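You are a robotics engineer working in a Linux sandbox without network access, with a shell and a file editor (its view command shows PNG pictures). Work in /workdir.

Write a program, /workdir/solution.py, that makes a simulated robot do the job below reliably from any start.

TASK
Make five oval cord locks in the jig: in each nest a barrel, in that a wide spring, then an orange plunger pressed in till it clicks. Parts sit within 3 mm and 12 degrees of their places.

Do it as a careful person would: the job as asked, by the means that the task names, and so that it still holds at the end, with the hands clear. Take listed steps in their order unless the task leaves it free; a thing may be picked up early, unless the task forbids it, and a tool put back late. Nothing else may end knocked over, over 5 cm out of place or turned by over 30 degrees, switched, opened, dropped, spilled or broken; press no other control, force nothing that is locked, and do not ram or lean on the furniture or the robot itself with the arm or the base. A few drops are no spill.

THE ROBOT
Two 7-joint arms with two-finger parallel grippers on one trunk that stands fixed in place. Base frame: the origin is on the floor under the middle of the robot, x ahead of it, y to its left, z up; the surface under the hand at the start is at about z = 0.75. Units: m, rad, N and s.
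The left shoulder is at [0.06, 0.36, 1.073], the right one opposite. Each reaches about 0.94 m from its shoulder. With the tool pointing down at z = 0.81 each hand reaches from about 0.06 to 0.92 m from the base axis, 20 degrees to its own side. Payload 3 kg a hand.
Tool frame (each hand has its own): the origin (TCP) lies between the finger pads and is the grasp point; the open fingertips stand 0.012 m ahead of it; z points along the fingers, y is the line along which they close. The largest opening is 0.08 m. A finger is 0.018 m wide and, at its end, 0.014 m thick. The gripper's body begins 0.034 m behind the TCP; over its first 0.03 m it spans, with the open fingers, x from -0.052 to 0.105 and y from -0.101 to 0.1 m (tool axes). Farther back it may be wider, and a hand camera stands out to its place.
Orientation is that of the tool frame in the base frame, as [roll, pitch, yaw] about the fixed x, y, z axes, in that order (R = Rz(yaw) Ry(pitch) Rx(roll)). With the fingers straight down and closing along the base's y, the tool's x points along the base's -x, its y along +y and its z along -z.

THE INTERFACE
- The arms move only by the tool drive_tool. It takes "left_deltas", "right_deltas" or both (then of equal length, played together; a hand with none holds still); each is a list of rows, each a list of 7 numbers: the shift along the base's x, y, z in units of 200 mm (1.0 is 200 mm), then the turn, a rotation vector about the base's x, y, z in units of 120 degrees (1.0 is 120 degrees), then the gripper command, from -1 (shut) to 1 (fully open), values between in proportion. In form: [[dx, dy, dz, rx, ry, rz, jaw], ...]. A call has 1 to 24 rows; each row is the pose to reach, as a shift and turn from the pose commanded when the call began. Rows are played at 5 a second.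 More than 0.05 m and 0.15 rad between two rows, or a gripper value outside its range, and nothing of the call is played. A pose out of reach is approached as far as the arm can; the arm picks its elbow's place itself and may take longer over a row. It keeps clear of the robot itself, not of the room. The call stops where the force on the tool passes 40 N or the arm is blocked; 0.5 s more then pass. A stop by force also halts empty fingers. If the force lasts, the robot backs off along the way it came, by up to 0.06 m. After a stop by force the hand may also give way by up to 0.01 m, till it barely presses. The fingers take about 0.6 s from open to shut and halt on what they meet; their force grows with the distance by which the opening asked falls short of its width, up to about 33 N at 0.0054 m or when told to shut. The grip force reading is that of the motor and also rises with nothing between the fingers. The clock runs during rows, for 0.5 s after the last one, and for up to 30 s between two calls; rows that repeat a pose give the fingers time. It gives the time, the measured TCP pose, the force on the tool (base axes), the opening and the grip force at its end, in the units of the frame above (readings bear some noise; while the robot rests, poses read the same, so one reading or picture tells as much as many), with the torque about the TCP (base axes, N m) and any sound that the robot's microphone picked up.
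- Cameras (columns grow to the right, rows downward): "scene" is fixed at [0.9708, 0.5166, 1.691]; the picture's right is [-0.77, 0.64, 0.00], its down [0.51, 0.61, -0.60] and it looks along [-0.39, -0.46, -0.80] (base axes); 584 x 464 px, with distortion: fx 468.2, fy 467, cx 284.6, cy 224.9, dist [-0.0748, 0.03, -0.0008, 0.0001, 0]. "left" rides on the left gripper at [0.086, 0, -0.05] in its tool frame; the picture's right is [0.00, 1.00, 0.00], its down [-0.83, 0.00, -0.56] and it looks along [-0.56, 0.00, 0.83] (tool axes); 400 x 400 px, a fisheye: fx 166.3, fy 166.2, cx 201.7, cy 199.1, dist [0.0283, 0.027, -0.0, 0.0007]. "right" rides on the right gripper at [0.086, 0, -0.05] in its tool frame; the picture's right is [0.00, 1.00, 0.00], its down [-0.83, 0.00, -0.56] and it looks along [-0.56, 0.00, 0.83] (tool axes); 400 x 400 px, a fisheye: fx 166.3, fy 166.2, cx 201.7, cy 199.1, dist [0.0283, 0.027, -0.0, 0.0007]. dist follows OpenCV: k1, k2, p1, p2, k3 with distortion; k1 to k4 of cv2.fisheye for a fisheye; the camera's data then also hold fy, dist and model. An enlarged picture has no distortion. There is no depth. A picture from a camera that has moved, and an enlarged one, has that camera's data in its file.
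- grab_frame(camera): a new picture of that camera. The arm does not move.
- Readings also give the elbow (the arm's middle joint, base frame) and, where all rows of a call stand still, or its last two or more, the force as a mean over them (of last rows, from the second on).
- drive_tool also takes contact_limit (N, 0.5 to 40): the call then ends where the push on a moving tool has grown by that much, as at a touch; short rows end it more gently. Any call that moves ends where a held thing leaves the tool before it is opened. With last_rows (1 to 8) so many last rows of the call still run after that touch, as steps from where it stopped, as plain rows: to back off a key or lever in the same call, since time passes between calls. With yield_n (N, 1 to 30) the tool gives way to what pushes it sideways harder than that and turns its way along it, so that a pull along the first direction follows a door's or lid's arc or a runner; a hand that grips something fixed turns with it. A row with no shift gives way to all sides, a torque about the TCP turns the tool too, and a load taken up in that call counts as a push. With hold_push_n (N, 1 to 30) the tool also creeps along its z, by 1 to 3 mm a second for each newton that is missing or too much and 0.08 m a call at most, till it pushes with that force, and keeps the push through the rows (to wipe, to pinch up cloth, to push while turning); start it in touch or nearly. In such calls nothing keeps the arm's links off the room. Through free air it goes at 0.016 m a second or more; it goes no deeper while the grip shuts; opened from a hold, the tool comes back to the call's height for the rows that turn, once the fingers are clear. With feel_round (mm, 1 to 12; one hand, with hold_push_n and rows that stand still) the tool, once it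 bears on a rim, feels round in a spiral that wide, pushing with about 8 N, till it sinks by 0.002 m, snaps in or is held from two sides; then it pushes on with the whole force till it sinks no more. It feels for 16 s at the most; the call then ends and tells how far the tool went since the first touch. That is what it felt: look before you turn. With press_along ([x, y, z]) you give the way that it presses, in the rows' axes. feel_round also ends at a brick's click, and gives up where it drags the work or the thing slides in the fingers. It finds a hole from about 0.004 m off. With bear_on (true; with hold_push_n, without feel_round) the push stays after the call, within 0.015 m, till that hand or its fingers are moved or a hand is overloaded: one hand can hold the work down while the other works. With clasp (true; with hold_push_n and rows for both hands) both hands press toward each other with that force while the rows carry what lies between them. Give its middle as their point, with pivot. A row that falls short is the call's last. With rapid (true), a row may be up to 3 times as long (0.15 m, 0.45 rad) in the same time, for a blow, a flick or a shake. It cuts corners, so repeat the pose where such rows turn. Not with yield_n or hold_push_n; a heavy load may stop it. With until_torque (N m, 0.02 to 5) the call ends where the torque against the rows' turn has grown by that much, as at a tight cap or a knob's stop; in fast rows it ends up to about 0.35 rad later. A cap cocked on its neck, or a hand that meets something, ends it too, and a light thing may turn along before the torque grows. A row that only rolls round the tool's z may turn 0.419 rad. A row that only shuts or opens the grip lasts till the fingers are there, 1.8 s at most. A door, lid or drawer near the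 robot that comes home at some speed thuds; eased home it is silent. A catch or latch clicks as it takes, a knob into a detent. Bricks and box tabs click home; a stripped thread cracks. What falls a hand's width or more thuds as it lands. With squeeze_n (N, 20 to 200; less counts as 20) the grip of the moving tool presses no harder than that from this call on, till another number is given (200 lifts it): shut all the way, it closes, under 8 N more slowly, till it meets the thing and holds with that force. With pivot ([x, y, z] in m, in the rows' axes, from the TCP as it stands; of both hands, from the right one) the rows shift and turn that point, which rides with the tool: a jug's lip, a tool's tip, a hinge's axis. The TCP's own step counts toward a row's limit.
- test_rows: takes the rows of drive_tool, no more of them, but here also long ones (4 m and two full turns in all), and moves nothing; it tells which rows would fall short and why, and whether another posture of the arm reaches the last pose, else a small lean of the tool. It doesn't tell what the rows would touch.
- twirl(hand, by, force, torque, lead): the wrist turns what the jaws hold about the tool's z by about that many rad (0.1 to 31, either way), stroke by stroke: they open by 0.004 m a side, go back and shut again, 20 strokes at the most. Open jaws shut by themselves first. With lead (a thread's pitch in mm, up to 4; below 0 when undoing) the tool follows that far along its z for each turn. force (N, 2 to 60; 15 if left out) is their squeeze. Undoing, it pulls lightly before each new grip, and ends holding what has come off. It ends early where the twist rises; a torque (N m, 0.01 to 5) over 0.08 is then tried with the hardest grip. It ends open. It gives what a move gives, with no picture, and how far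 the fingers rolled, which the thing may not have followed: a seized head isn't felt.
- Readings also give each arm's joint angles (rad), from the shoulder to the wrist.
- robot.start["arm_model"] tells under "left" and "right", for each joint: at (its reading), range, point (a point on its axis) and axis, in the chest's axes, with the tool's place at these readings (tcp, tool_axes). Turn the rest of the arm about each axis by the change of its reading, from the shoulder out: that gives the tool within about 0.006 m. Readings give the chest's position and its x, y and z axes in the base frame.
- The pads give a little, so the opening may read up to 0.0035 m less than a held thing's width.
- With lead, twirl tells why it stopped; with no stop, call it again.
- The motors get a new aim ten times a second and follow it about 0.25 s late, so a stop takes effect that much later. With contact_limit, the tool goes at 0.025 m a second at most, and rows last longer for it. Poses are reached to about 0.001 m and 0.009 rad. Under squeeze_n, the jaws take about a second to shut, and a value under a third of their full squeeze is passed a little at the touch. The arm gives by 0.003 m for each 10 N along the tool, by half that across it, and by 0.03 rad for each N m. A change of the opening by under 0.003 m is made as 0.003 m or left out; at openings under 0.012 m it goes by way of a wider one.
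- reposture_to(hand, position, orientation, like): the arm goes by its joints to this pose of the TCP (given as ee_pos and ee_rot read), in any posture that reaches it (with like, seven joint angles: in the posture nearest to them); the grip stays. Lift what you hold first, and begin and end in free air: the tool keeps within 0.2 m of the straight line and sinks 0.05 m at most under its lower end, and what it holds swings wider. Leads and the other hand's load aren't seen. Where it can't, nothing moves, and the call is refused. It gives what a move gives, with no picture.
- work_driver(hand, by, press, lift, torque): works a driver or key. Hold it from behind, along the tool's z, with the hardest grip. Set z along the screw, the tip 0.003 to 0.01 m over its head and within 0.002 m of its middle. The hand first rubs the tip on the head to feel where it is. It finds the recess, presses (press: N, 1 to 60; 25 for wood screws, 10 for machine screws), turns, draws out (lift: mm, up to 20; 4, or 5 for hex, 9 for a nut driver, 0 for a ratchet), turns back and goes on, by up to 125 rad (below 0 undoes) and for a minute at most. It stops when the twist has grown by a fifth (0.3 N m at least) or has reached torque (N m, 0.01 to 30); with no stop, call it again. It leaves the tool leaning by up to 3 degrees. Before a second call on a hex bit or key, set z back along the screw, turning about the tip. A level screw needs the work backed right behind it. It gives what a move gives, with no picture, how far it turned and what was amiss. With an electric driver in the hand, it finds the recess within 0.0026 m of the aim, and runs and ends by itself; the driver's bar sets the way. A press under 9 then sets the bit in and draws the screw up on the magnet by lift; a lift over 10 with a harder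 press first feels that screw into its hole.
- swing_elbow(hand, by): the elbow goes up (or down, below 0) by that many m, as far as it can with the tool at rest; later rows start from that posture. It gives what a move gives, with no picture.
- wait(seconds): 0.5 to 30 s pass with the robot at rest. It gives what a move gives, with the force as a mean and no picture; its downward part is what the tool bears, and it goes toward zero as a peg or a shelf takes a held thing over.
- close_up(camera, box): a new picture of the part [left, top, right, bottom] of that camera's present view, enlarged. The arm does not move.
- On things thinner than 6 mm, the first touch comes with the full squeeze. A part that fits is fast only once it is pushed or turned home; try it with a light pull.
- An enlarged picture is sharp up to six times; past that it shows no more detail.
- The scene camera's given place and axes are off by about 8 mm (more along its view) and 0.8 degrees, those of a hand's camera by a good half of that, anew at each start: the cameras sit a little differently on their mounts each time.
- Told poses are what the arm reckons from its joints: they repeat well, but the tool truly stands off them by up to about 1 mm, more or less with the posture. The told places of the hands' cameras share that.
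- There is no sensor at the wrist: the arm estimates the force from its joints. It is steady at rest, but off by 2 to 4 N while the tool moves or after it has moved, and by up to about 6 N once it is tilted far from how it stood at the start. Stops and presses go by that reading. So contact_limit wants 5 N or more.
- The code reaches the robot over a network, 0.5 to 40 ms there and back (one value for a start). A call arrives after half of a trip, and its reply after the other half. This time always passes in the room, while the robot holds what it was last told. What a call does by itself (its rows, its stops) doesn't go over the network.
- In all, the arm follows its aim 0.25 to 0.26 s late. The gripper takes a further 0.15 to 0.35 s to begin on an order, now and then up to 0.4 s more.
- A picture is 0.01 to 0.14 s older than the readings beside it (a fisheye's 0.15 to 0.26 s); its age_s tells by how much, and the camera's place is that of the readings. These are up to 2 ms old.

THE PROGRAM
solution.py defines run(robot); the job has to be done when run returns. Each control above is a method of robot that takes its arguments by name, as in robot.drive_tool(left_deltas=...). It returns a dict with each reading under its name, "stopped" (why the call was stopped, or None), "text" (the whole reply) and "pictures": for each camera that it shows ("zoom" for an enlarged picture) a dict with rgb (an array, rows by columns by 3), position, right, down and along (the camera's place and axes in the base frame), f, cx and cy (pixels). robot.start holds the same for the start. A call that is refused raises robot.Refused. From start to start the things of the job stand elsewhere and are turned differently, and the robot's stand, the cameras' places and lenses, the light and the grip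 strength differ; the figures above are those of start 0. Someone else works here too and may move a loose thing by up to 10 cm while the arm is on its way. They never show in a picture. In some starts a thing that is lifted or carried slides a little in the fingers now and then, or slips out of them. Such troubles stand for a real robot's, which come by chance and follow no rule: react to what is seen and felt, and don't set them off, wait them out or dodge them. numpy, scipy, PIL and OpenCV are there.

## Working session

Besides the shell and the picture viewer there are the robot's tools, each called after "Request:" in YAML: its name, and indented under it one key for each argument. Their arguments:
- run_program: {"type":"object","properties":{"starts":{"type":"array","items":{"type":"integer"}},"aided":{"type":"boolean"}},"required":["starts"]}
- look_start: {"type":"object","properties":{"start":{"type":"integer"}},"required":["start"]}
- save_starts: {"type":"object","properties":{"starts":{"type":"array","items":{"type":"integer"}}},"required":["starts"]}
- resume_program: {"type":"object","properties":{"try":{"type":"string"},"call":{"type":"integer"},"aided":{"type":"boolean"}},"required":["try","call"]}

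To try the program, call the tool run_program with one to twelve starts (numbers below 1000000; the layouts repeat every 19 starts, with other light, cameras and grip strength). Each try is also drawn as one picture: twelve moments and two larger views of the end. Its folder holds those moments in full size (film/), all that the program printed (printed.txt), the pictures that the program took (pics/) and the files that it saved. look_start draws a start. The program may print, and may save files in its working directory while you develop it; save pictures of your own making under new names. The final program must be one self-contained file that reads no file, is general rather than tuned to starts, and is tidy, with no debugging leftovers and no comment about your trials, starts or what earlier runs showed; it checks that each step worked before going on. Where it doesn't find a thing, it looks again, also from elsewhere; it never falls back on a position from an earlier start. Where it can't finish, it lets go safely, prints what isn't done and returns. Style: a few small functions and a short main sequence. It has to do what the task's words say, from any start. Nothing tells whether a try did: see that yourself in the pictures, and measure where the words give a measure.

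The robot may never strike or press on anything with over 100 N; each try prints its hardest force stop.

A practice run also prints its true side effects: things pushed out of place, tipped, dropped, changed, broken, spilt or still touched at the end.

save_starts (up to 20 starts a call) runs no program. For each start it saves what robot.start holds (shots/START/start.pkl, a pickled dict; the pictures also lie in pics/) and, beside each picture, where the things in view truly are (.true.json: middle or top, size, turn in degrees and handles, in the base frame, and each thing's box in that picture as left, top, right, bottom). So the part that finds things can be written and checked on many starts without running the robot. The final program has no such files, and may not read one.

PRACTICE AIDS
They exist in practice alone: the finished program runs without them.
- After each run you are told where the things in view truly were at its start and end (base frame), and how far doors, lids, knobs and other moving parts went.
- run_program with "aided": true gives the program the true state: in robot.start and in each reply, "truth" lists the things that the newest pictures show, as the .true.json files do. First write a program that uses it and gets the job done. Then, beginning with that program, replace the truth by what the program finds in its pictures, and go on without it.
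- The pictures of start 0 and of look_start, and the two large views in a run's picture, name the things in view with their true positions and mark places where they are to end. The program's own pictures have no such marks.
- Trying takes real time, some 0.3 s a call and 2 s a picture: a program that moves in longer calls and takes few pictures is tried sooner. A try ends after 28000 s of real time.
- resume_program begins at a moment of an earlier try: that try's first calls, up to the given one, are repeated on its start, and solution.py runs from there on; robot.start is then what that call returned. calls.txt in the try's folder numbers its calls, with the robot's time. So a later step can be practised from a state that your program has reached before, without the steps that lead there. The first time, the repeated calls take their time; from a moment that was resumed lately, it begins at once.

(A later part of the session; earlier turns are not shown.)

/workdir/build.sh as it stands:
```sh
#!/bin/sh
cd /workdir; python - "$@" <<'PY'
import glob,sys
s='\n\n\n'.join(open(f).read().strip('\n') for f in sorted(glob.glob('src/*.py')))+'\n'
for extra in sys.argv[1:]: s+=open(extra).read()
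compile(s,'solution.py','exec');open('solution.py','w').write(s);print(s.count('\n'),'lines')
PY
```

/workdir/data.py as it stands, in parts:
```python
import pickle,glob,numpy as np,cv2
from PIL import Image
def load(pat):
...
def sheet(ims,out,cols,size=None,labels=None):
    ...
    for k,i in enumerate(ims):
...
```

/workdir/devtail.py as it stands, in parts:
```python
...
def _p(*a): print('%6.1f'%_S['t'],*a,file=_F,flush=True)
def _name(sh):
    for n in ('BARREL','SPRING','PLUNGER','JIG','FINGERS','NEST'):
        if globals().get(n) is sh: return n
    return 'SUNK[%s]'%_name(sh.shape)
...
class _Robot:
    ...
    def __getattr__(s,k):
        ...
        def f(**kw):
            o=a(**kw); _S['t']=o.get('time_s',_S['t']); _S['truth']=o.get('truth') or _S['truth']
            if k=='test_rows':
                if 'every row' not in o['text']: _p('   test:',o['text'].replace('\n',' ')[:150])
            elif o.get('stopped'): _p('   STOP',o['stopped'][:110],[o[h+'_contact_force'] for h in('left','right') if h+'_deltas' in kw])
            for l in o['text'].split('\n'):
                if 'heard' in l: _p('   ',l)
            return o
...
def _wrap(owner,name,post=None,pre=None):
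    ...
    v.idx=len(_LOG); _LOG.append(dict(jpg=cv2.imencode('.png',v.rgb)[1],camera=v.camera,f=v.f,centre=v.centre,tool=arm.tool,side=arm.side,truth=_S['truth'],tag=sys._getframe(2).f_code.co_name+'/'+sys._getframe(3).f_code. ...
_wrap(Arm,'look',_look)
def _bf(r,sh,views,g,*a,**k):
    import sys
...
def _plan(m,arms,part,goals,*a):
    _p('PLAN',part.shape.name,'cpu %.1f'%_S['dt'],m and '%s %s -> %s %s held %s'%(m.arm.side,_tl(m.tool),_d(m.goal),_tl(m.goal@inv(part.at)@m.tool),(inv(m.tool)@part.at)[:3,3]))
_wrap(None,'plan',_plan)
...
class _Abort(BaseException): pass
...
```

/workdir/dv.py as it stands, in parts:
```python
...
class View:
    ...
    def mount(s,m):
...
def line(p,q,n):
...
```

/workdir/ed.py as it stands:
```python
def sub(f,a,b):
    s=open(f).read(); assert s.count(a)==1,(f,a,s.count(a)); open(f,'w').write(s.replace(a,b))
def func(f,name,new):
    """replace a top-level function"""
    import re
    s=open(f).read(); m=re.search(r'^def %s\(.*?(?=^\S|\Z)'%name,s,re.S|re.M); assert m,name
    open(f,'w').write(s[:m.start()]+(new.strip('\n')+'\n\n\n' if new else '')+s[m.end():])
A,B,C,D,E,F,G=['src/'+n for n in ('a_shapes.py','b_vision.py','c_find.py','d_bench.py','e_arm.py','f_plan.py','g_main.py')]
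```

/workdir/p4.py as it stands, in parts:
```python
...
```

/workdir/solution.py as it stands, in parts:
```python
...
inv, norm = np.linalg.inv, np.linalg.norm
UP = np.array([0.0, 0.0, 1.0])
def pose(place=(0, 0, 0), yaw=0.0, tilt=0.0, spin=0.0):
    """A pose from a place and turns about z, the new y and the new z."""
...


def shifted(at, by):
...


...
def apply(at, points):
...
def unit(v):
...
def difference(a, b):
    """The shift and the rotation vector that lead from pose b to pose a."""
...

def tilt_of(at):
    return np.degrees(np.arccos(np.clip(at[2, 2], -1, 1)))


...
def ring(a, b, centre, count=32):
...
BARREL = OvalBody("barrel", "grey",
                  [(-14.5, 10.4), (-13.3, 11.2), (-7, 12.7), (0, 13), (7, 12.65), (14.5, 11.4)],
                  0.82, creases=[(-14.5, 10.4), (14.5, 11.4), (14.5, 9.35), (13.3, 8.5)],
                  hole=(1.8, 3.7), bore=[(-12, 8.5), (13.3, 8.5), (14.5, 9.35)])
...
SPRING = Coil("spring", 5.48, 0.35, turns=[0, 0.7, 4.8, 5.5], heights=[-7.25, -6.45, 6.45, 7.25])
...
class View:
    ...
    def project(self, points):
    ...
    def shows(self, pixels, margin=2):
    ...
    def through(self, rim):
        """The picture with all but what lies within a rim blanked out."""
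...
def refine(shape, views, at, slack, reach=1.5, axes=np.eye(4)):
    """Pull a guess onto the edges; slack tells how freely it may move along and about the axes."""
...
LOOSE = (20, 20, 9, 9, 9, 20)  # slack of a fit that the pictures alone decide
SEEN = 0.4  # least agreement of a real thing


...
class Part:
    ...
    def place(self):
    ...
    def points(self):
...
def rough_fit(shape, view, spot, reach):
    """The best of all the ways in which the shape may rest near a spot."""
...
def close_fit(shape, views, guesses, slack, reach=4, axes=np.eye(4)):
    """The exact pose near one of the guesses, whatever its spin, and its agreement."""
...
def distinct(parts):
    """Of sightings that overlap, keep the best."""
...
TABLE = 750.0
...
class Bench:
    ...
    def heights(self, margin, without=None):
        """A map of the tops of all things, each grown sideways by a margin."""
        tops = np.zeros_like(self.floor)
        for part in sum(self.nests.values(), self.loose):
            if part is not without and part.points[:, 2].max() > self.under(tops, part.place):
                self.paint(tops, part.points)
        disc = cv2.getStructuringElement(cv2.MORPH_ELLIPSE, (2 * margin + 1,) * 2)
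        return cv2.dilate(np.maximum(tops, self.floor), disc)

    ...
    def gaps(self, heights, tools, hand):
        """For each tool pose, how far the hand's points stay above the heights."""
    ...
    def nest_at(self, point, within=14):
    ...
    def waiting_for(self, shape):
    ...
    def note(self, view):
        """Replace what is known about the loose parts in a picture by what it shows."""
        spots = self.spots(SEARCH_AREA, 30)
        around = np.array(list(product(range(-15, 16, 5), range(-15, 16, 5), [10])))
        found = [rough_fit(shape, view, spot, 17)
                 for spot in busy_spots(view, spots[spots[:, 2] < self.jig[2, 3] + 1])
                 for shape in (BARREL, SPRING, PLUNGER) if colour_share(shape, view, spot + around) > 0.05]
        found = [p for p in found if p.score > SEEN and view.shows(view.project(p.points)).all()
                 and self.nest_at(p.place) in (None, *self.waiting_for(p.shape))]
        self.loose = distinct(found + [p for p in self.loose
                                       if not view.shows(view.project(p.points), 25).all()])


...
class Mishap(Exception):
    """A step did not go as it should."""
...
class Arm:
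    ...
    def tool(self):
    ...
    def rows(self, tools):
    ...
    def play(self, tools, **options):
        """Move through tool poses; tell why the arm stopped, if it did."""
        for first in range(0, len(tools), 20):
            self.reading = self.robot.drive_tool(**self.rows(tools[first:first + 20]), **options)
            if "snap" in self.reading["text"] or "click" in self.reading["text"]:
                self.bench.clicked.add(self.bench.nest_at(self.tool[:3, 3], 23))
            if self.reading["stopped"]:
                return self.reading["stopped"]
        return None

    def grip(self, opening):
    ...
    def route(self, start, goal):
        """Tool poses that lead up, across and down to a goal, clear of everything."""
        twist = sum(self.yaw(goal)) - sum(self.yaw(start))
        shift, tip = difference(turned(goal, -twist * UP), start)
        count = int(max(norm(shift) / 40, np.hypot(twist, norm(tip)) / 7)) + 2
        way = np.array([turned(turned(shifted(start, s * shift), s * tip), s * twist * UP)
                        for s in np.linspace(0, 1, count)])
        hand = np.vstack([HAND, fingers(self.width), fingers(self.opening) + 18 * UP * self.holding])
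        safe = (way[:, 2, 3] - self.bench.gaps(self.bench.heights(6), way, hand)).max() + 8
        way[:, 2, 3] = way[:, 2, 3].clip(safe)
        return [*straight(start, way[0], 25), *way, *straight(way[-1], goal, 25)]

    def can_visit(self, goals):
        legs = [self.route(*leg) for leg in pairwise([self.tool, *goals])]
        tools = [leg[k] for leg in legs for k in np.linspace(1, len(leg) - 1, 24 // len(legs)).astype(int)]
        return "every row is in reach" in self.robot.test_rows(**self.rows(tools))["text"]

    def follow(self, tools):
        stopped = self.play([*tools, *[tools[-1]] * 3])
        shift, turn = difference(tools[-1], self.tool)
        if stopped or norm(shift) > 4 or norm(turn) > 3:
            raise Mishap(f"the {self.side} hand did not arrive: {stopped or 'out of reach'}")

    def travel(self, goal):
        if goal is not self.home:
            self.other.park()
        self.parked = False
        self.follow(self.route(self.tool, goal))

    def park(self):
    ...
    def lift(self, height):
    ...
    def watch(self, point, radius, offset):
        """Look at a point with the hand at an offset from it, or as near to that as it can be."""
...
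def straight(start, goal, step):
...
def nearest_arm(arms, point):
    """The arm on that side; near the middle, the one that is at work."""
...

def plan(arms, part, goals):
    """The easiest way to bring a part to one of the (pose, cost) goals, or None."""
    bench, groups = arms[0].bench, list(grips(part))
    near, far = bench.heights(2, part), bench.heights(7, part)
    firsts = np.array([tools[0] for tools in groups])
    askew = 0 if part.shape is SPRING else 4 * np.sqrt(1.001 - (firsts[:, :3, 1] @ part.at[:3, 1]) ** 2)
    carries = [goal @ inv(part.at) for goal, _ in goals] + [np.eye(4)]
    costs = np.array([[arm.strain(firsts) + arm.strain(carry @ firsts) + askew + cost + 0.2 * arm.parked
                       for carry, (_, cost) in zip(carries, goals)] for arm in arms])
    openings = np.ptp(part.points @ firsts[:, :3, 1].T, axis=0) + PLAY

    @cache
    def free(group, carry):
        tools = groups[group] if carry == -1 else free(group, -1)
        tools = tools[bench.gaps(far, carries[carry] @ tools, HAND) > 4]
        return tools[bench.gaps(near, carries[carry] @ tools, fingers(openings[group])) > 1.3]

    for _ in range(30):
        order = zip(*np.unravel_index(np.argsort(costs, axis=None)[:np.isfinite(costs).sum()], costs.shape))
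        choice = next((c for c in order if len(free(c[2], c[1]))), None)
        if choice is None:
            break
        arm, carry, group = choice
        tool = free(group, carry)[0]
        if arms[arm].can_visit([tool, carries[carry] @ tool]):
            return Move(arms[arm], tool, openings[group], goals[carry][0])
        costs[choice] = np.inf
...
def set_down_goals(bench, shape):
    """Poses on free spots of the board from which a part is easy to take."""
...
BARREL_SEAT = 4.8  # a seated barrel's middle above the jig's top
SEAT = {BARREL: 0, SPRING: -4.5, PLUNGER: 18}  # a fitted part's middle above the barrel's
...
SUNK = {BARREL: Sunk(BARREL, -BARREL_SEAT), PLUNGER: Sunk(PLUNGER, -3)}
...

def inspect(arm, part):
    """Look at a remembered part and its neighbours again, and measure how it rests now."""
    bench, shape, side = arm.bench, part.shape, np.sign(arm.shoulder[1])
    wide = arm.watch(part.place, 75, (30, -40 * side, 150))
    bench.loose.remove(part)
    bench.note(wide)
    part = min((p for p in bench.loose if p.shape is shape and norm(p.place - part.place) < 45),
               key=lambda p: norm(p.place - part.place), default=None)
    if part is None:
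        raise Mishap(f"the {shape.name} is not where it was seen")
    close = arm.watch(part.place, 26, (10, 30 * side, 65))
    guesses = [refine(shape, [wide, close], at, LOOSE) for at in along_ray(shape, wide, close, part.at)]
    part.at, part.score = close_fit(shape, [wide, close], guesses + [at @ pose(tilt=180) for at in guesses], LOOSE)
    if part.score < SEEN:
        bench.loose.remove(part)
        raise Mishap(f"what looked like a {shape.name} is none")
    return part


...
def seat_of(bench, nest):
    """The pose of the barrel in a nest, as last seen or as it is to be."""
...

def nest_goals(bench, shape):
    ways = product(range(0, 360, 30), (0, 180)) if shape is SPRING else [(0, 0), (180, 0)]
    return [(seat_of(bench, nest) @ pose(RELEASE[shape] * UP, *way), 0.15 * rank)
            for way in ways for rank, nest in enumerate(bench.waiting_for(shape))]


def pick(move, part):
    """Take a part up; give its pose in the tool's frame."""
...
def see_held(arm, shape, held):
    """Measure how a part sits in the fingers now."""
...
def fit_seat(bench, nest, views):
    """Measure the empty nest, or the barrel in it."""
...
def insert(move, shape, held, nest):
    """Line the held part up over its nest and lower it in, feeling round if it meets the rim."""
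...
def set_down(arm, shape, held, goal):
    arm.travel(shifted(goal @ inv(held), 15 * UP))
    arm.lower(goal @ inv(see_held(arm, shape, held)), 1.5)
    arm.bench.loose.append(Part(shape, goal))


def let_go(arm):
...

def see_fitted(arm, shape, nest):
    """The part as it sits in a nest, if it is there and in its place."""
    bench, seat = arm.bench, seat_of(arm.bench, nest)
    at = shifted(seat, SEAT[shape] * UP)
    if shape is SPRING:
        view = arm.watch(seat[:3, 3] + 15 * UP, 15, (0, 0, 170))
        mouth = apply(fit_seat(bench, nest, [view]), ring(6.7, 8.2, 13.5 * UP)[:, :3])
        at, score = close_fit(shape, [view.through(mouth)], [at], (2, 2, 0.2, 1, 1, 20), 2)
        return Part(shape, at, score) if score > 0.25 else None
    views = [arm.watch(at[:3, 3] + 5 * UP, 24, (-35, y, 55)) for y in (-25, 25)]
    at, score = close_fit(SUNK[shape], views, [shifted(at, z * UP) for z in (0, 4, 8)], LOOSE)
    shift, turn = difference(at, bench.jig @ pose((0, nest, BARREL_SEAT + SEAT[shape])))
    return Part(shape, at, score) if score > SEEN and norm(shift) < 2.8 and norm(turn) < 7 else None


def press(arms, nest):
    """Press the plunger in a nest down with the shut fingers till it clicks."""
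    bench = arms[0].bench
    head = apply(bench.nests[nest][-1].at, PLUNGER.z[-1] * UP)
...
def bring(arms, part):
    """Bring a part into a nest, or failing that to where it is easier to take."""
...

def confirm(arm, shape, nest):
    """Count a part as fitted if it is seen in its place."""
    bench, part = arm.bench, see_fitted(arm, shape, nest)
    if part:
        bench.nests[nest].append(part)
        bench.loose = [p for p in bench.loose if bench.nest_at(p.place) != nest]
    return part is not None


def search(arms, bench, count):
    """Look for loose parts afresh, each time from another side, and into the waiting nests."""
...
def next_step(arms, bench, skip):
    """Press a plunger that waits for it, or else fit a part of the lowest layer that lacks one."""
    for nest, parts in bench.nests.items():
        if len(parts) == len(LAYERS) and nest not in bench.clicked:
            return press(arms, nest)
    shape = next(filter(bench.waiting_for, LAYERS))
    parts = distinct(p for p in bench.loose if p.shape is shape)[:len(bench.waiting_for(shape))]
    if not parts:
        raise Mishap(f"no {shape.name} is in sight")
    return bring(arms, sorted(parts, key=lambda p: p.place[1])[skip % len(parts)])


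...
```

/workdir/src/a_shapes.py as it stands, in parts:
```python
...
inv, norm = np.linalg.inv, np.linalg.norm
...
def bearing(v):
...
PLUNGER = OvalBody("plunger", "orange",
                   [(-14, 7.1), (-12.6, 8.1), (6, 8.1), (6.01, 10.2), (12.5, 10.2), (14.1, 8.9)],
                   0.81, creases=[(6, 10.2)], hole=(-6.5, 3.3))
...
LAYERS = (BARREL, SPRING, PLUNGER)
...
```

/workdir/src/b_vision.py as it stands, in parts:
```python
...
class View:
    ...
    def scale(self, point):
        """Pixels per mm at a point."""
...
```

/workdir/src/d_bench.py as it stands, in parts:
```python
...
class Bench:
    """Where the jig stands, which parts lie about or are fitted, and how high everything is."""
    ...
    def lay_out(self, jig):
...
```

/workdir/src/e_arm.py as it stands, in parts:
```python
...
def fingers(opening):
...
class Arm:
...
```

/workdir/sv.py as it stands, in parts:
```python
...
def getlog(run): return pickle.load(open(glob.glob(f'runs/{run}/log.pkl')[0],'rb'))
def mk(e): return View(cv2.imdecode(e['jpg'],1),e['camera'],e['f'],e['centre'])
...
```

View /workdir/pics/a.png

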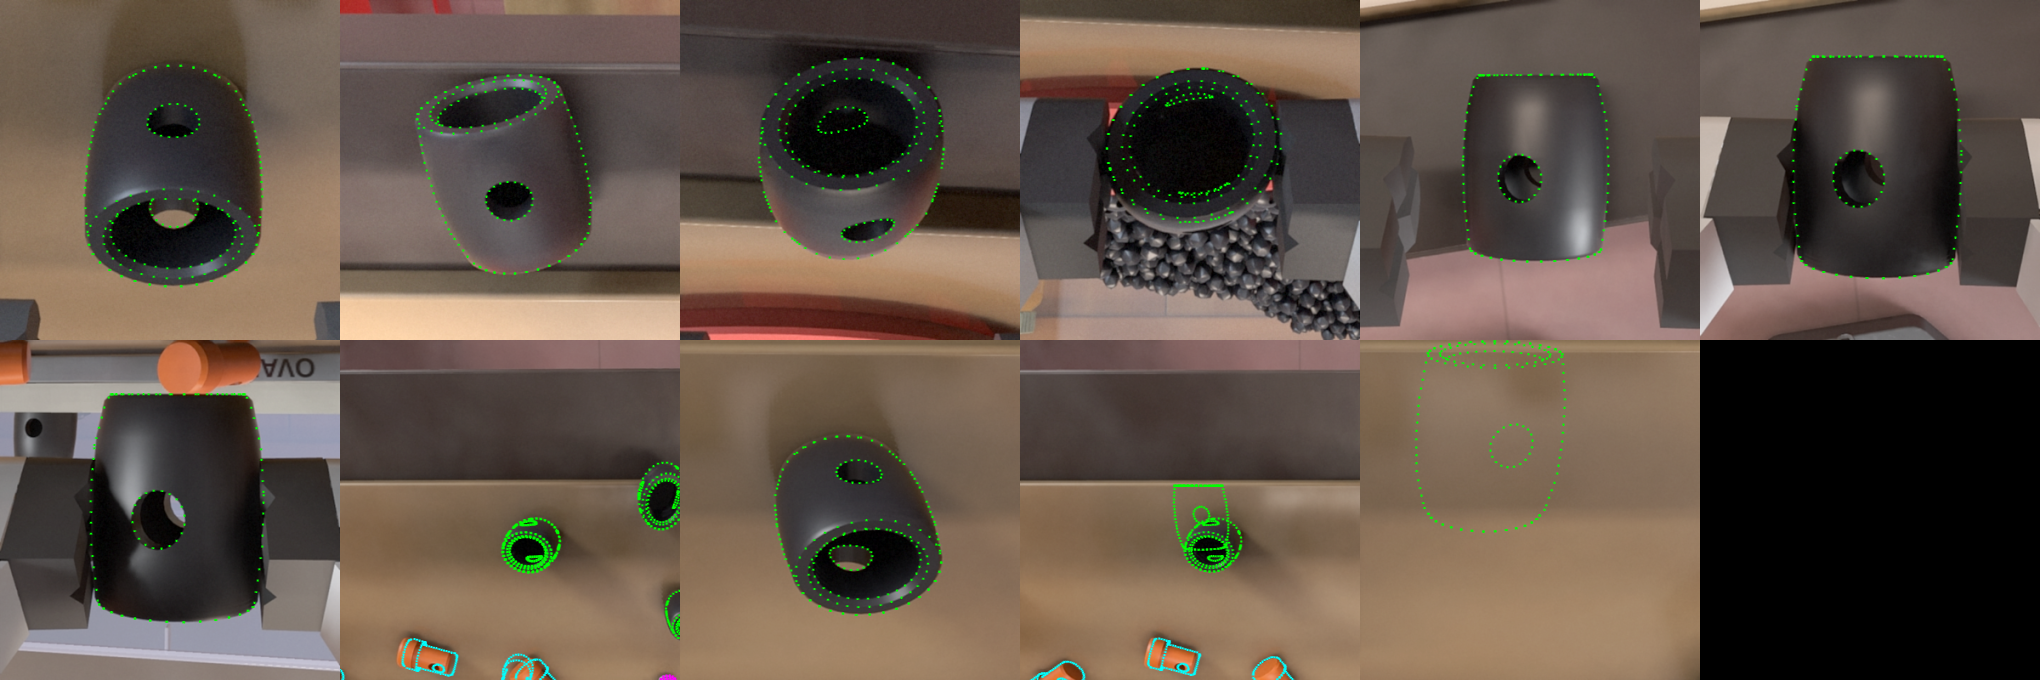

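```bash
cd /workdir && python - <<'EOF'
from ed import *
sub(D,'''        found = [p for p in found if p.score > SEEN and view.shows(view.project(p.points)).all()
                 and self.nest_at(p.place) in (None, *self.waiting_for(p.shape))]
        self.loose = distinct(found + [p for p in self.loose
                                       if not view.shows(view.project(p.points), 25).all()])
''','''
        def in_sight(part, margin):
            return self.nest_at(part.place) is None and view.shows(view.project(part.points), margin).all()

        self.loose = distinct([part for part in found if part.score > SEEN and in_sight(part, 2)]
                              + [part for part in self.loose if not in_sight(part, 25)])
''')
sub(D,'''        for part in sum(self.nests.values(), self.loose):
''','''        for part in sum(self.nests.values(), [part for part in self.loose if part.score > SURE]):
''')
sub(C,'''SEEN = 0.4  # least agreement of a real thing
''','''SEEN, SURE = 0.4, 0.5  # the agreement from which a sighting may be real, and from which it is
''')
sub(E,'''        for first in range(0, len(tools), 20):
            self.reading = self.robot.drive_tool(**self.rows(tools[first:first + 20]), **options)
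            if "snap" in self.reading["text"] or "click" in self.reading["text"]:
                self.bench.clicked.add(self.bench.nest_at(self.tool[:3, 3], 23))
            if self.reading["stopped"]:
                return self.reading["stopped"]
        return None
''','''        for first in range(0, len(tools) - 1, 23):
            some = tools[first:first + 24]
            self.reading = self.robot.drive_tool(**self.rows(some), **options)
            if any(sound in self.reading["text"].partition("heard")[2] for sound in ("snap", "click")):
                self.bench.clicked.add(self.bench.nest_at(self.tool[:3, 3], 23))
            if self.reading["stopped"] or not close(self.tool, some[-1], 12, 5):
                return self.reading["stopped"] or "out of reach"
        return None
''')
sub(A,'''def tilt_of(at):''','''def close(a, b, distance, angle):
    shift, turn = difference(a, b)
    return norm(shift) < distance and norm(turn) < angle


def tilt_of(at):''')
sub(E,'''        shift, turn = difference(tools[-1], self.tool)
        if stopped or norm(shift) > 4 or norm(turn) > 3:
            raise Mishap(f"the {self.side} hand did not arrive: {stopped or 'out of reach'}")
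''','''        if stopped == "out of reach":
            self.untangle()
        if stopped or not close(self.tool, tools[-1], 4, 3):
            raise Mishap(f"the {self.side} hand did not arrive ({stopped or 'it fell short'})")

    def untangle(self):
        """Back off into free air, and there take the arm's first posture again."""
        free = np.array([400, 0.6 * self.shoulder[1], TABLE + 330])
        self.lift(50)
        self.play(straight(self.tool, shifted(self.tool, free - self.tool[:3, 3]), 25))
        self.reading = self.robot.reposture_to(
            hand=self.side, position=(free / 1000).tolist(), orientation=[np.pi, 0, np.pi],
            like=list(self.robot.start[self.side + "_joint angles"]))
''')
sub(E,'''        safe = (way[:, 2, 3] - self.bench.gaps(self.bench.heights(6), way, hand)).max() + 8
''','''        heights = np.maximum(self.bench.heights(6), TABLE + 38)
        safe = (way[:, 2, 3] - self.bench.gaps(heights, way, hand)).max() + 8
''')
sub(E,'''        legs = [self.route(*leg)''','''        self.other.park()
        legs = [self.route(*leg)''')
sub(F,'def plan(arms, part, goals):','def plan(arms, part, goals, limit=np.inf):')
sub(F,'''    carries = [''','''    end_on = 3 * (unit(firsts[:, :3] @ arms[0].mount[:, 3] - part.place) @ part.at[:3, 2]) ** 8
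    carries = [''')
sub(F,'''+ askew + cost + 0.2 * arm.parked
                       for carry, (_, cost) in zip(carries, goals)] for arm in arms])''','''+ cost + 0.2 * arm.parked
                       for carry, (_, cost) in zip(carries, goals)] for arm in arms]) + askew + end_on''')
sub(F,'np.isfinite(costs).sum()','(costs < limit).sum()')
func(G,'see_fitted','''
def see_fitted(arm, shape, nest):
    """The part as it sits in or on a nest, or None."""
    bench, seat = arm.bench, seat_of(arm.bench, nest)
    at, rim = shifted(seat, SEAT[shape] * UP), rim_of(bench, nest)
    if shape is SPRING:
        view = arm.watch(rim, 15, (0, 0, 170))
        mouth = apply(fit_seat(bench, nest, [view]), ring(6.7, 8.2, 13.5 * UP)[:, :3])
        part = Part(shape, *close_fit(shape, [view.through(mouth)], [at], (1, 1, 0.2, 1, 1, 20), 1.5))
        if part.score > 0.25:
            return Part(shape, at)
    views = [arm.watch(rim + 9 * UP, 24, (-35, y, 55)) for y in (-25, 25)]
    if shape is not SPRING:
        part = Part(shape, *close_fit(SUNK[shape], views, [shifted(at, z * UP) for z in (0, 4, 8)], LOOSE))
    if part.score < SURE:
        part = measure(rough_fit(shape, views[0], rim, 12), views)
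    return part if part.score > SURE else None
''')
func(G,'along_ray','''
def measure(part, views):
    """The exact pose, from two views, of a part that is roughly known from the first."""
    shape, (first, second) = part.shape, views
    other = rough_fit(shape, second, part.place * [1, 1, 0] + UP * part.points[:, 2].min(), 10)
    rays = np.transpose([part.place - first.eye, second.eye - other.place])
    crossing = first.eye + rays[:, 0] * np.linalg.lstsq(rays, second.eye - first.eye, rcond=None)[0][0]
    guesses = [other.at] + [shifted(p.at, crossing - p.place) for p in (other, part)]
    guesses = [refine(shape, views, at, LOOSE) for at in guesses]
    return Part(shape, *close_fit(shape, views, guesses + [at @ pose(tilt=180) for at in guesses], LOOSE))
''')
func(G,'inspect','''
def inspect(arm, part):
    """Look at a remembered part and its neighbours again, and measure how it rests now."""
    bench, shape, side = arm.bench, part.shape, np.sign(arm.shoulder[1])
    wide = arm.watch(part.place, 75, (30, -40 * side, 150))
    bench.note(wide)
    part = min((p for p in bench.loose if p.shape is shape and norm(p.place - part.place) < 45),
               key=lambda p: norm(p.place - part.place), default=None)
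    if part:
        bench.loose.remove(part)
        part = measure(part, [wide, arm.watch(part.place, 26, (10, 30 * side, 65))])
    if part is None or part.score < SEEN:
        raise Mishap(f"the {shape.name} is not where it was seen")
    bench.loose.append(part)
    return part
''')
sub(G,'''def nest_goals(''','''def rim_of(bench, nest):
    """The middle of the opening that takes a nest's next part."""
    return apply(seat_of(bench, nest), UP * (BARREL.z[-1] if bench.nests[nest] else -BARREL_SEAT))


def nest_goals(''')
func(G,'bring','''
def carry(move, part, nest):
    """Take a part up and put it into a nest or on the board; if that fails, put it back."""
    arm, shape, held = move.arm, part.shape, None
    try:
        held = see_held(arm, shape, pick(move, part))
        if nest is None:
            set_down(arm, shape, held, move.goal)
        else:
            insert(move, shape, held, nest)
    except Mishap:
        if held is not None and arm.holding:
            set_down(arm, shape, held, part.at)
        raise
    finally:
        let_go(arm)


def fit(arms, part):
    """Bring a part into a nest, if need be by way of a place where it is easier to take."""
    bench, shape = arms[0].bench, part.shape
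    for limit in (5.5, 7, np.inf):
        part = inspect(nearest_arm(arms, part.place), part)
        move = (plan(arms, part, nest_goals(bench, shape), limit)
                or plan(arms, part, set_down_goals(bench, shape)))
        if move is None:
            break
        nest = bench.nest_at(move.goal[:3, 3])
        carry(move, part, nest)
        if nest is not None:
            if not confirm(move.arm, shape, nest):
                raise Mishap(f"the {shape.name} does not sit in its place")
            return
        part = Part(shape, move.goal)
    raise Mishap(f"no grip on the {shape.name} is free")
''')
func(G,'confirm','''
def confirm(arm, shape, nest):
    """Count a part as fitted if it is seen in its place, and as loose if it sits askew."""
    bench, part = arm.bench, see_fitted(arm, shape, nest)
    bench.loose = [p for p in bench.loose if bench.nest_at(p.place) != nest]
    fitted = part and close(part.at, bench.jig @ pose((0, nest, BARREL_SEAT + SEAT[shape])), 2.8, 7)
    if part:
        (bench.nests[nest] if fitted else bench.loose).append(part)
    return fitted
''')
sub(G,'return bring(arms','return fit(arms')
sub(G,'''    arm.bench.loose.append(Part(shape, goal))
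''','')
T='devtail.py'
sub(T,"('BARREL','SPRING',","('BARREL','SPRING','HELD_SPRING',")
sub(T,"            if k=='test_rows':","            if _S['t']>2200: raise _Abort()\n            if k=='reposture_to': _p('   REPOSTURE')\n            if k=='test_rows':")
sub(T,"_p('   ',l)","_p('   ',l,[x for x in o if x not in s._r.start])")
sub(T,"_p('PLAN',part.shape.name,","_p('PLAN',part.shape.name,'(%.0f,%.0f) tilt %.0f'%(*part.place[:2],tilt_of(part.at)),")
sub(T,"_wrap(Arm,'look',_look)","_wrap(Arm,'look',_look)\n_wrap(View,'through',lambda r,v,*a:setattr(r,'idx',v.idx))")
EOF
./build.sh devtail.py; python -m pyflakes solution.py 2>&1 | head
```

```text
1160 lines
python3.13: No module named pyflakes
```

```bash
cd /workdir && python - <<'EOF'
import glob,json
for k in range(19):
    s={}
    for f in glob.glob(f'shots/{k}/pics/*.true.json'):
        j=json.load(open(f))
        for t in (j if isinstance(j,list) else j.get('things',[])):
            if 'oval' not in t['name'] and 'spring' not in t['name']: s[t['name']]=t.get('centre',[0,0])[:2]
    print(k,s)
EOF
```

```text
0 {'cord lock barrel': [0.736, 0.402]}
1 {'cord lock leaflet': [0.776, -0.494]}
2 {'cord lock barrel': [0.836, 0.302]}
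3 {'cord lock barrel': [0.786, 0.302]}
4 {'cord lock board': [0.625, -0.02]}
5 {'cord lock leaflet': [0.784, -0.544]}
6 {'cord lock barrel': [0.786, 0.352]}
7 {'cord lock barrel': [0.736, 0.352], 'cord lock plunger': [0.778, 0.232]}
8 {'cord lock plunger': [0.734, 0.15], 'cord lock barrel': [0.733, 0.181]}
9 {'nest jig': [0.685, -0.02]}
10 {'cord lock barrel': [0.736, 0.302]}
11 {'cord lock barrel': [0.826, 0.251]}
12 {'cord lock board': [0.725, -0.07]}
13 {'cord lock leaflet': [0.872, -0.492], 'cord lock board': [0.725, -0.02], 'cord lock barrel': [0.836, 0.352], 'nest jig': [0.785, -0.02]}
14 {'cord lock board': [0.675, 0.03]}
15 {'cord lock barrel': [0.883, 0.231], 'cord lock board': [0.725, -0.07]}
16 {'cord lock leaflet': [0.715, -0.39]}
17 {'cord lock board': [0.675, 0.03]}
18 {'cord lock barrel': [0.736, 0.352]}
```

```bash
cd /workdir && cat > p5.py <<'EOF'
from sv import *
import time
LAY=pickle.load(open('layouts.pkl','rb'))
J={0:(685,30),1:(685,-20),2:(785,-70),3:(735,-70),4:(685,-20),5:(685,-70),6:(735,-20),7:(685,-20),9:(685,-20),10:(685,-70),12:(785,-70),13:(785,-20),14:(735,30),15:(785,-70),16:(635,80),17:(735,30),18:(685,-20)}
for k in (8,11):
    c=[t['centre'] for t in LAY[k] if t['name']=='oval barrel' and t['foot_top_z'][0]>.76]
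    J[k]=(35+50*round((c[0][0]*1e3-35)/50),30+50*round((c[0][1]*1e3-225-30)/50)) if c else (735,-20)
class R:
    start=pickle.load(open('shots/2/start.pkl','rb'))
def tl(t): return 'yaw %4.0f lean %3.0f'%((bearing(t[:3,1])+90)%360-180,np.degrees(np.arcsin(-t[2,0])))
Arm.can_visit=lambda s,g:True
S={'oval barrel':BARREL,'wide spring':SPRING,'oval plunger':PLUNGER}
def world(k,flip):
    b=Bench();b.lay_out(pose((*J[k],780.7)))
    arms=[Arm(R,'right',b),Arm(R,'left',b)]
    b.loose=[Part(S[t['name']],pose(np.array(t['centre'])*1e3,t['yaw']-90+flip,t['tilt'])) for t in LAY[k] if t['name'] in S]
    return b,arms
if __name__=='__main__':
  for k in eval(sys.argv[1]):
    b,arms=world(k,0)
    for sh in LAYERS:
        for p in sorted([p for p in b.loose if p.shape is sh],key=lambda p:p.place[1]):
            s='%d %s (%.0f,%.0f,%.0f) tilt %.0f dir %.0f:'%(k,sh.name,*(p.place-b.jig[:3,3]),tilt_of(p.at),bearing(p.at[:3,2]));t=time.time()
            for leg,limit in enumerate((5.5,7,np.inf)):
                m=plan(arms,p,nest_goals(b,sh),limit) or plan(arms,p,set_down_goals(b,sh))
                if m is None: s+=' NONE';break
                s+=' | %s %s -> %s'%(m.arm.side[0],tl(m.tool),tl(m.goal@inv(p.at)@m.tool))
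                n=b.nest_at(m.goal[:3,3])
                if n is not None: break
                p.at=m.goal;s+=' t%.0f'%tilt_of(p.at)
            else: s+=' LOOP'
            n=b.waiting_for(sh)[0] if m is None or n is None else n
            b.loose.remove(p);b.nests[n].append(Part(sh,b.jig@pose((0,n,4.8+SEAT[sh]))))
            if leg or m is None or len(sys.argv)>2: print(s,'%.0fs'%(time.time()-t),flush=True)
        for n in b.waiting_for(sh): b.nests[n].append(Part(sh,b.jig@pose((0,n,4.8+SEAT[sh]))))
EOF
(python p5.py "range(0,9)" > /tmp/a.txt 2>&1 & python p5.py "range(9,19)" > /tmp/b.txt 2>&1; wait); cat /tmp/a.txt /tmp/b.txt
```

```text
0 barrel (-205,-152,-21) tilt 92 dir -9: | r yaw  171 lean  25 -> yaw -180 lean -67 t0 | r yaw    0 lean   5 -> yaw    0 lean   5 1s
0 plunger (-187,-292,-22) tilt 84 dir -106: | r yaw  164 lean  25 -> yaw   90 lean  25 t85 | r yaw  180 lean -40 -> yaw    0 lean  45 1s
0 plunger (-32,-267,-15) tilt 85 dir 106: | r yaw   16 lean   0 -> yaw   90 lean   0 t85 | r yaw  180 lean -40 -> yaw    0 lean  45 0s
/workdir/p5.py:10: RuntimeWarning: invalid value encountered in arcsin
  def tl(t): return 'yaw %4.0f lean %3.0f'%((bearing(t[:3,1])+90)%360-180,np.degrees(np.arcsin(-t[2,0])))
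0 plunger (7,-223,-15) tilt 85 dir -33: NONE 0s
1 plunger (-31,-179,-15) tilt 85 dir 117: | r yaw   27 lean   0 -> yaw   90 lean   0 t85 | r yaw  180 lean -40 -> yaw    0 lean  45 0s
1 plunger (-61,96,-15) tilt 85 dir 23: | r yaw -157 lean -20 -> yaw    0 lean -20 t85 | r yaw  180 lean -40 -> yaw    0 lean  45 0s
2 plunger (-16,-244,-15) tilt 85 dir 127: | r yaw   37 lean  15 -> yaw   90 lean  15 t85 | r yaw  180 lean -40 -> yaw    0 lean  45 0s
2 plunger (-88,-211,-15) tilt 85 dir 28: | r yaw   28 lean  -5 -> yaw -180 lean  -5 t85 | r yaw  180 lean -40 -> yaw    0 lean  45 0s
3 plunger (-182,-169,-18) tilt 114 dir -153: NONE 1s
3 plunger (-197,-2,-24) tilt 85 dir 71: | l yaw  -19 lean   0 -> yaw   90 lean   0 t85 | r yaw  180 lean -40 -> yaw    0 lean  45 0s
4 barrel (-205,-86,-21) tilt 92 dir -9: | r yaw  171 lean -10 -> yaw    0 lean -12 t90 | r yaw  180 lean -45 -> yaw    0 lean  45 1s
4 spring (62,137,-24) tilt 0 dir -0: NONE 7s
4 spring (69,201,-25) tilt 90 dir 163: | l yaw  -17 lean   5 -> yaw   -0 lean   5 t90 | r yaw  180 lean -55 -> yaw    0 lean  35 t0 | l yaw   15 lean   5 -> yaw  -15 lean   5 2s
4 plunger (-153,-270,-15) tilt 85 dir -37: | r yaw  -37 lean  -5 -> yaw -180 lean  -5 t85 | r yaw  180 lean -45 -> yaw    0 lean  40 0s
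4 plunger (-59,-153,-15) tilt 85 dir -59: | r yaw -149 lean   0 -> yaw   90 lean   0 t85 | r yaw  180 lean -40 -> yaw    0 lean  45 0s
5 barrel (89,199,-21) tilt 92 dir 177: | l yaw   -3 lean  25 -> yaw  150 lean -67 t0 | r yaw  150 lean   5 -> yaw    0 lean   5 1s
5 plunger (-192,-275,-24) tilt 85 dir -82: | r yaw -172 lean   0 -> yaw   90 lean   0 t85 | r yaw  180 lean -45 -> yaw    0 lean  40 0s
6 plunger (-196,-284,-22) tilt 84 dir 79: | r yaw  -11 lean   0 -> yaw   90 lean   0 t85 | r yaw  180 lean -40 -> yaw    0 lean  45 0s
6 plunger (-99,-104,-15) tilt 85 dir -70: | l yaw   20 lean   5 -> yaw  -90 lean   5 t85 | r yaw  180 lean -40 -> yaw    0 lean  45 0s
6 plunger (-105,25,-15) tilt 85 dir -59: | r yaw  121 lean -15 -> yaw    0 lean -15 t85 | r yaw  180 lean -40 -> yaw    0 lean  45 0s
7 plunger (-183,-304,-19) tilt 114 dir 165: | r yaw  -15 lean   5 -> yaw    0 lean -24 t85 | r yaw  180 lean -45 -> yaw    0 lean  40 0s
7 plunger (-49,-273,-15) tilt 85 dir 30: | r yaw   30 lean  -5 -> yaw  180 lean  -5 t85 | r yaw  180 lean -40 -> yaw    0 lean  45 0s
7 plunger (-73,-45,-15) tilt 85 dir -109: | r yaw  161 lean   0 -> yaw   90 lean   0 t85 | r yaw  180 lean -40 -> yaw    0 lean  45 0s
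7 plunger (-68,64,-15) tilt 85 dir 6: | r yaw    6 lean   0 -> yaw  180 lean   0 t85 | r yaw  180 lean -40 -> yaw    0 lean  45 0s
8 barrel (15,-155,-8) tilt 0 dir 0: | r yaw -150 lean -60 -> yaw -150 lean -60 t0 | r yaw    0 lean   0 -> yaw    0 lean   0 5s
8 spring (-21,-2,-15) tilt 0 dir 180: NONE 10s
8 plunger (-30,-294,-15) tilt 85 dir 12: | r yaw   12 lean   0 -> yaw  180 lean   0 t85 | r yaw  180 lean -45 -> yaw    0 lean  40 0s
8 plunger (-143,-198,-22) tilt 84 dir -44: NONE 1s
8 plunger (-36,-102,-15) tilt 85 dir -66: NONE 1s
8 plunger (-30,-58,-15) tilt 85 dir -61: NONE 1s
9 barrel (14,-267,-8) tilt 0 dir -0: | r yaw   -8 lean  25 -> yaw   60 lean  25 t0 | r yaw    0 lean   5 -> yaw    0 lean   5 3s
9 spring (-184,162,-25) tilt 90 dir -174: | l yaw    6 lean -10 -> yaw    0 lean -10 t90 | r yaw  180 lean -55 -> yaw    0 lean  35 t0 | r yaw   60 lean   5 -> yaw    0 lean   5 2s
9 plunger (-188,-302,-22) tilt 84 dir 54: NONE 1s
9 plunger (-35,-209,-15) tilt 85 dir -34: | r yaw  -34 lean   5 -> yaw  180 lean   5 t85 | r yaw  180 lean -40 -> yaw    0 lean  45 0s
9 plunger (-190,-150,-23) tilt 85 dir -48: NONE 1s
9 plunger (-119,-64,-15) tilt 85 dir 83: | r yaw   83 lean  -5 -> yaw  180 lean  -5 t85 | r yaw  180 lean -40 -> yaw    0 lean  45 0s
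9 plunger (-55,57,-15) tilt 85 dir -116: | r yaw  154 lean   0 -> yaw   90 lean   0 t85 | r yaw  180 lean -40 -> yaw    0 lean  45 0s
10 spring (82,272,-25) tilt 90 dir 3: | l yaw -177 lean -20 -> yaw   -0 lean -20 t90 | r yaw    0 lean  35 -> yaw -180 lean -55 t0 | r yaw   75 lean   5 -> yaw   15 lean   5 2s
10 plunger (-192,-284,-24) tilt 85 dir -73: | r yaw -163 lean   0 -> yaw   90 lean   0 t85 | r yaw  180 lean -45 -> yaw    0 lean  40 0s
10 plunger (-185,36,-22) tilt 84 dir -90: NONE 1s
10 plunger (-88,52,-15) tilt 85 dir 91: | r yaw   91 lean  -5 -> yaw  180 lean  -5 t85 | r yaw  180 lean -40 -> yaw    0 lean  45 0s
10 plunger (-191,58,-23) tilt 85 dir 50: NONE 1s
11 barrel (-217,-214,-21) tilt 92 dir 7: | r yaw    7 lean -10 -> yaw  180 lean  -8 t90 | r yaw  180 lean -55 -> yaw    0 lean  35 1s
11 spring (-76,233,-24) tilt 0 dir 180: NONE 8s
11 plunger (1,-344,-15) tilt 85 dir -83: NONE 1s
11 plunger (-50,-300,-15) tilt 85 dir 37: | r yaw   37 lean  -5 -> yaw  180 lean  -5 t85 | r yaw  180 lean -40 -> yaw    0 lean  45 0s
12 barrel (76,237,-21) tilt 92 dir 6: | l yaw -174 lean -20 -> yaw    0 lean -22 t90 | r yaw  180 lean -50 -> yaw    0 lean  40 0s
12 plunger (-22,-223,-15) tilt 85 dir -54: | r yaw   36 lean  10 -> yaw  -90 lean  10 t85 | r yaw  180 lean -40 -> yaw    0 lean  45 0s
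12 plunger (-91,-204,-15) tilt 85 dir -31: | r yaw  -31 lean  -5 -> yaw  180 lean  -5 t85 | r yaw  180 lean -40 -> yaw    0 lean  45 0s
12 plunger (-200,-197,-24) tilt 85 dir -76: | r yaw -166 lean   0 -> yaw   90 lean   0 t85 | r yaw  180 lean -40 -> yaw    0 lean  45 0s
13 barrel (85,151,-21) tilt 92 dir 3: NONE 0s
13 plunger (-82,-178,-15) tilt 85 dir -12: | r yaw  -12 lean  -5 -> yaw  180 lean  -5 t85 | r yaw  180 lean -40 -> yaw    0 lean  45 0s
/workdir/p5.py:10: RuntimeWarning: invalid value encountered in arcsin
  def tl(t): return 'yaw %4.0f lean %3.0f'%((bearing(t[:3,1])+90)%360-180,np.degrees(np.arcsin(-t[2,0])))
13 plunger (-77,-138,-15) tilt 85 dir -15: | r yaw  -15 lean  -5 -> yaw  180 lean  -5 t85 | r yaw  180 lean -40 -> yaw    0 lean  45 0s
14 plunger (-72,-262,-15) tilt 85 dir 56: | r yaw   56 lean  -5 -> yaw -180 lean  -5 t85 | r yaw  180 lean -40 -> yaw    0 lean  45 0s
14 plunger (-89,-106,-15) tilt 85 dir -17: | r yaw  -17 lean  -5 -> yaw  180 lean  -5 t85 | r yaw  180 lean -40 -> yaw    0 lean  45 0s
14 plunger (-187,-31,-24) tilt 85 dir 104: | r yaw   14 lean -10 -> yaw   90 lean -10 t85 | r yaw  180 lean -40 -> yaw    0 lean  45 0s
14 plunger (-63,-1,-15) tilt 85 dir -105: | l yaw  -15 lean   5 -> yaw  -90 lean   5 t85 | r yaw  180 lean -40 -> yaw    0 lean  45 0s
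15 plunger (-54,-254,-15) tilt 85 dir 21: | r yaw   21 lean  -5 -> yaw  180 lean  -5 t85 | r yaw  180 lean -40 -> yaw    0 lean  45 0s
15 plunger (-189,-85,-17) tilt 180 dir -164: NONE 12s
16 barrel (-210,-232,-21) tilt 92 dir -1: | r yaw  179 lean  25 -> yaw -180 lean -67 t0 | l yaw    0 lean   5 -> yaw    0 lean   5 1s
16 spring (-187,233,-25) tilt 90 dir 178: | l yaw   -2 lean -10 -> yaw    0 lean -10 t90 | r yaw  180 lean -55 -> yaw    0 lean  35 t0 | l yaw    0 lean   0 -> yaw    0 lean   0 2s
16 plunger (20,-270,-15) tilt 85 dir 132: NONE 1s
16 plunger (25,-221,-15) tilt 85 dir -100: | l yaw  -10 lean  35 -> yaw  -90 lean  35 t85 | r yaw  180 lean -40 -> yaw    0 lean  45 0s
16 plunger (-42,-171,-15) tilt 85 dir -97: | l yaw   -7 lean   0 -> yaw  -90 lean   0 t85 | r yaw  180 lean -40 -> yaw    0 lean  45 0s
17 plunger (-37,-301,-15) tilt 85 dir 87: | r yaw   -3 lean   5 -> yaw   90 lean   5 t85 | r yaw  180 lean -40 -> yaw    0 lean  45 0s
17 plunger (3,-184,-15) tilt 85 dir -73: | r yaw   17 lean  20 -> yaw  -90 lean  20 t85 | r yaw  180 lean -40 -> yaw    0 lean  45 0s
18 barrel (91,188,-21) tilt 92 dir -15: | l yaw  165 lean -30 -> yaw    0 lean -32 t90 | r yaw  180 lean -55 -> yaw    0 lean  35 0s
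```

```bash
cd /workdir
python - <<'EOF'
import pickle
L=pickle.load(open('layouts.pkl','rb'))
for k in (8,11):
    print(k,[(t['name'][5:7],[round(c*1000) for c in t['centre']],t['tilt']) for t in L[k]])
from sv import *
for r in ('009_start1','009_start3','009_start4','008_start2'):
    G=getlog(r);s={}
    for e in G:
        for t in e['truth']:
            if 'oval' not in t['name'] and 'spring' not in t['name'] and 'lock barrel' not in t['name'] and 'lock plunger' not in t['name']: s[t['name']]={k:v for k,v in t.items() if k in('centre','size','yaw','tilt','foot_top_z')}
    j=np.array(s['nest jig']['centre'])*1e3
    print(r,j)
    for n,t in s.items():
        if 'centre' in t: print('  ',n,np.array(t['centre'])*1e3-j*[1,1,0],t.get('size'),t.get('yaw'),t.get('tilt'),t.get('foot_top_z'))
EOF
```

```text
8 [('ba', [497, -54, 773], 0), ('ba', [502, 31, 773], 0), ('ba', [594, 124, 775], 0), ('sp', [645, 197, 766], 0), ('ba', [600, -275, 773], 0), ('sp', [564, -122, 766], 0), ('ba', [549, -373, 773], 0), ('sp', [462, -199, 766], 0), ('pl', [549, -222, 766], 85), ('pl', [555, -414, 766], 85), ('pl', [442, -318, 759], 84), ('pl', [555, -178, 766], 85), ('pl', [490, -362, 766], 85), ('lo', [728, 133, 754], 86), ('lo', [733, 181, 758], 88), ('lo', [734, 150, 754], 86)]
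11 [('ba', [518, -234, 760], 92), ('sp', [663, -6, 766], 0), ('ba', [519, 149, 760], 92), ('ba', [565, -169, 773], 0), ('sp', [659, 213, 757], 0), ('ba', [606, 40, 773], 0), ('sp', [579, -70, 766], 0), ('ba', [520, -433, 762], 92), ('pl', [736, -364, 766], 85), ('pl', [652, -185, 766], 85), ('pl', [678, -132, 766], 85), ('pl', [685, -320, 766], 85), ('pl', [611, -110, 766], 85), ('lo', [786, 252, 758], 88), ('lo', [833, 181, 758], 88), ('lo', [826, 251, 758], 88)]
009_start1 [685. -20. 770.]
   nest jig [  0.   0. 770.] [0.25, 0.06, 0.022] -90.0 0 [0.759, 0.781]
   cord lock board [-60.   0. 759.] [0.64, 0.23, 0.018] -90.0 0 [0.75, 0.767]
   cord lock leaflet [  91. -474.  883.] [0.42, 0.193, 0.265] -166.0 0 [0.75, 1.015]
009_start3 [735. -70. 770.]
   cord lock board [-60.   0. 759.] [0.64, 0.23, 0.018] -90.0 0 [0.75, 0.767]
   nest jig [  0.   0. 770.] [0.25, 0.06, 0.022] -90.0 0 [0.759, 0.781]
   cord lock leaflet [  80. -470.  883.] [0.42, 0.193, 0.265] -165.0 0 [0.75, 1.015]
009_start4 [685. -20. 770.]
   nest jig [  0.   0. 770.] [0.25, 0.06, 0.022] -90.0 0 [0.759, 0.781]
   cord lock board [-60.   0. 759.] [0.64, 0.23, 0.018] -90.0 0 [0.75, 0.767]
   cord lock leaflet [  80. -470.  883.] [0.42, 0.193, 0.265] -165.0 0 [0.75, 1.015]
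008_start2 [785. -70. 770.]
   cord lock board [-60.   0. 759.] [0.64, 0.23, 0.018] -90.0 0 [0.75, 0.767]
   nest jig [  0.   0. 770.] [0.25, 0.06, 0.022] -90.0 0 [0.759, 0.781]
   cord lock leaflet [  81. -473.  883.] [0.42, 0.193, 0.265] -165.0 0 [0.75, 1.015]
```

```bash
cd /workdir && cat > p6.py <<'EOF'
from sv import *
def top(v,jig,z,x0,x1,y0,y1,k=2):
    X,Y=np.meshgrid(np.arange(x1,x0,-1/k),np.arange(y1,y0,-1/k),indexing='ij')
    P=apply(jig,np.dstack([X,Y,0*X+z]));u=v.project(P).astype(np.float32)
    return cv2.remap(v.rgb,u,None,cv2.INTER_CUBIC),np.where(v.shows(u),v.scale(P),0)
if __name__=='__main__':
  ims=[]
  for r in sys.argv[1:]:
    L=getlog(r);jig=[f for e in L[:12] for f in e['fits'] if f[0]=='JIG'][-1][1]
    B=(0,170,-330,440);best=None
    for e in L[1:3]+L[7:19]:
        im,w=top(mk(e),jig,-30.7,*B)
        if best is None: best,bw=im,w
        m=w>bw;best[m]=im[m];bw=np.maximum(w,bw)
    best=(255*(best/255)**.7).astype(np.uint8)
    for x in (50,100,150): cv2.line(best,(0,(170-x)*2),(2000,(170-x)*2),(0,255,0),1)
    for y in range(-300,440,100): cv2.line(best,((440-y)*2,0),((440-y)*2,400),(0,255,0),1);cv2.putText(best,str(y),((440-y)*2,330),0,.5,(255,0,0))
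    ims.append(best)
  sheet(ims,'pics/a.png',1)
EOF
python p6.py 008_start2 009_start1 009_start3 009_start4
```

```text
(no output)
```

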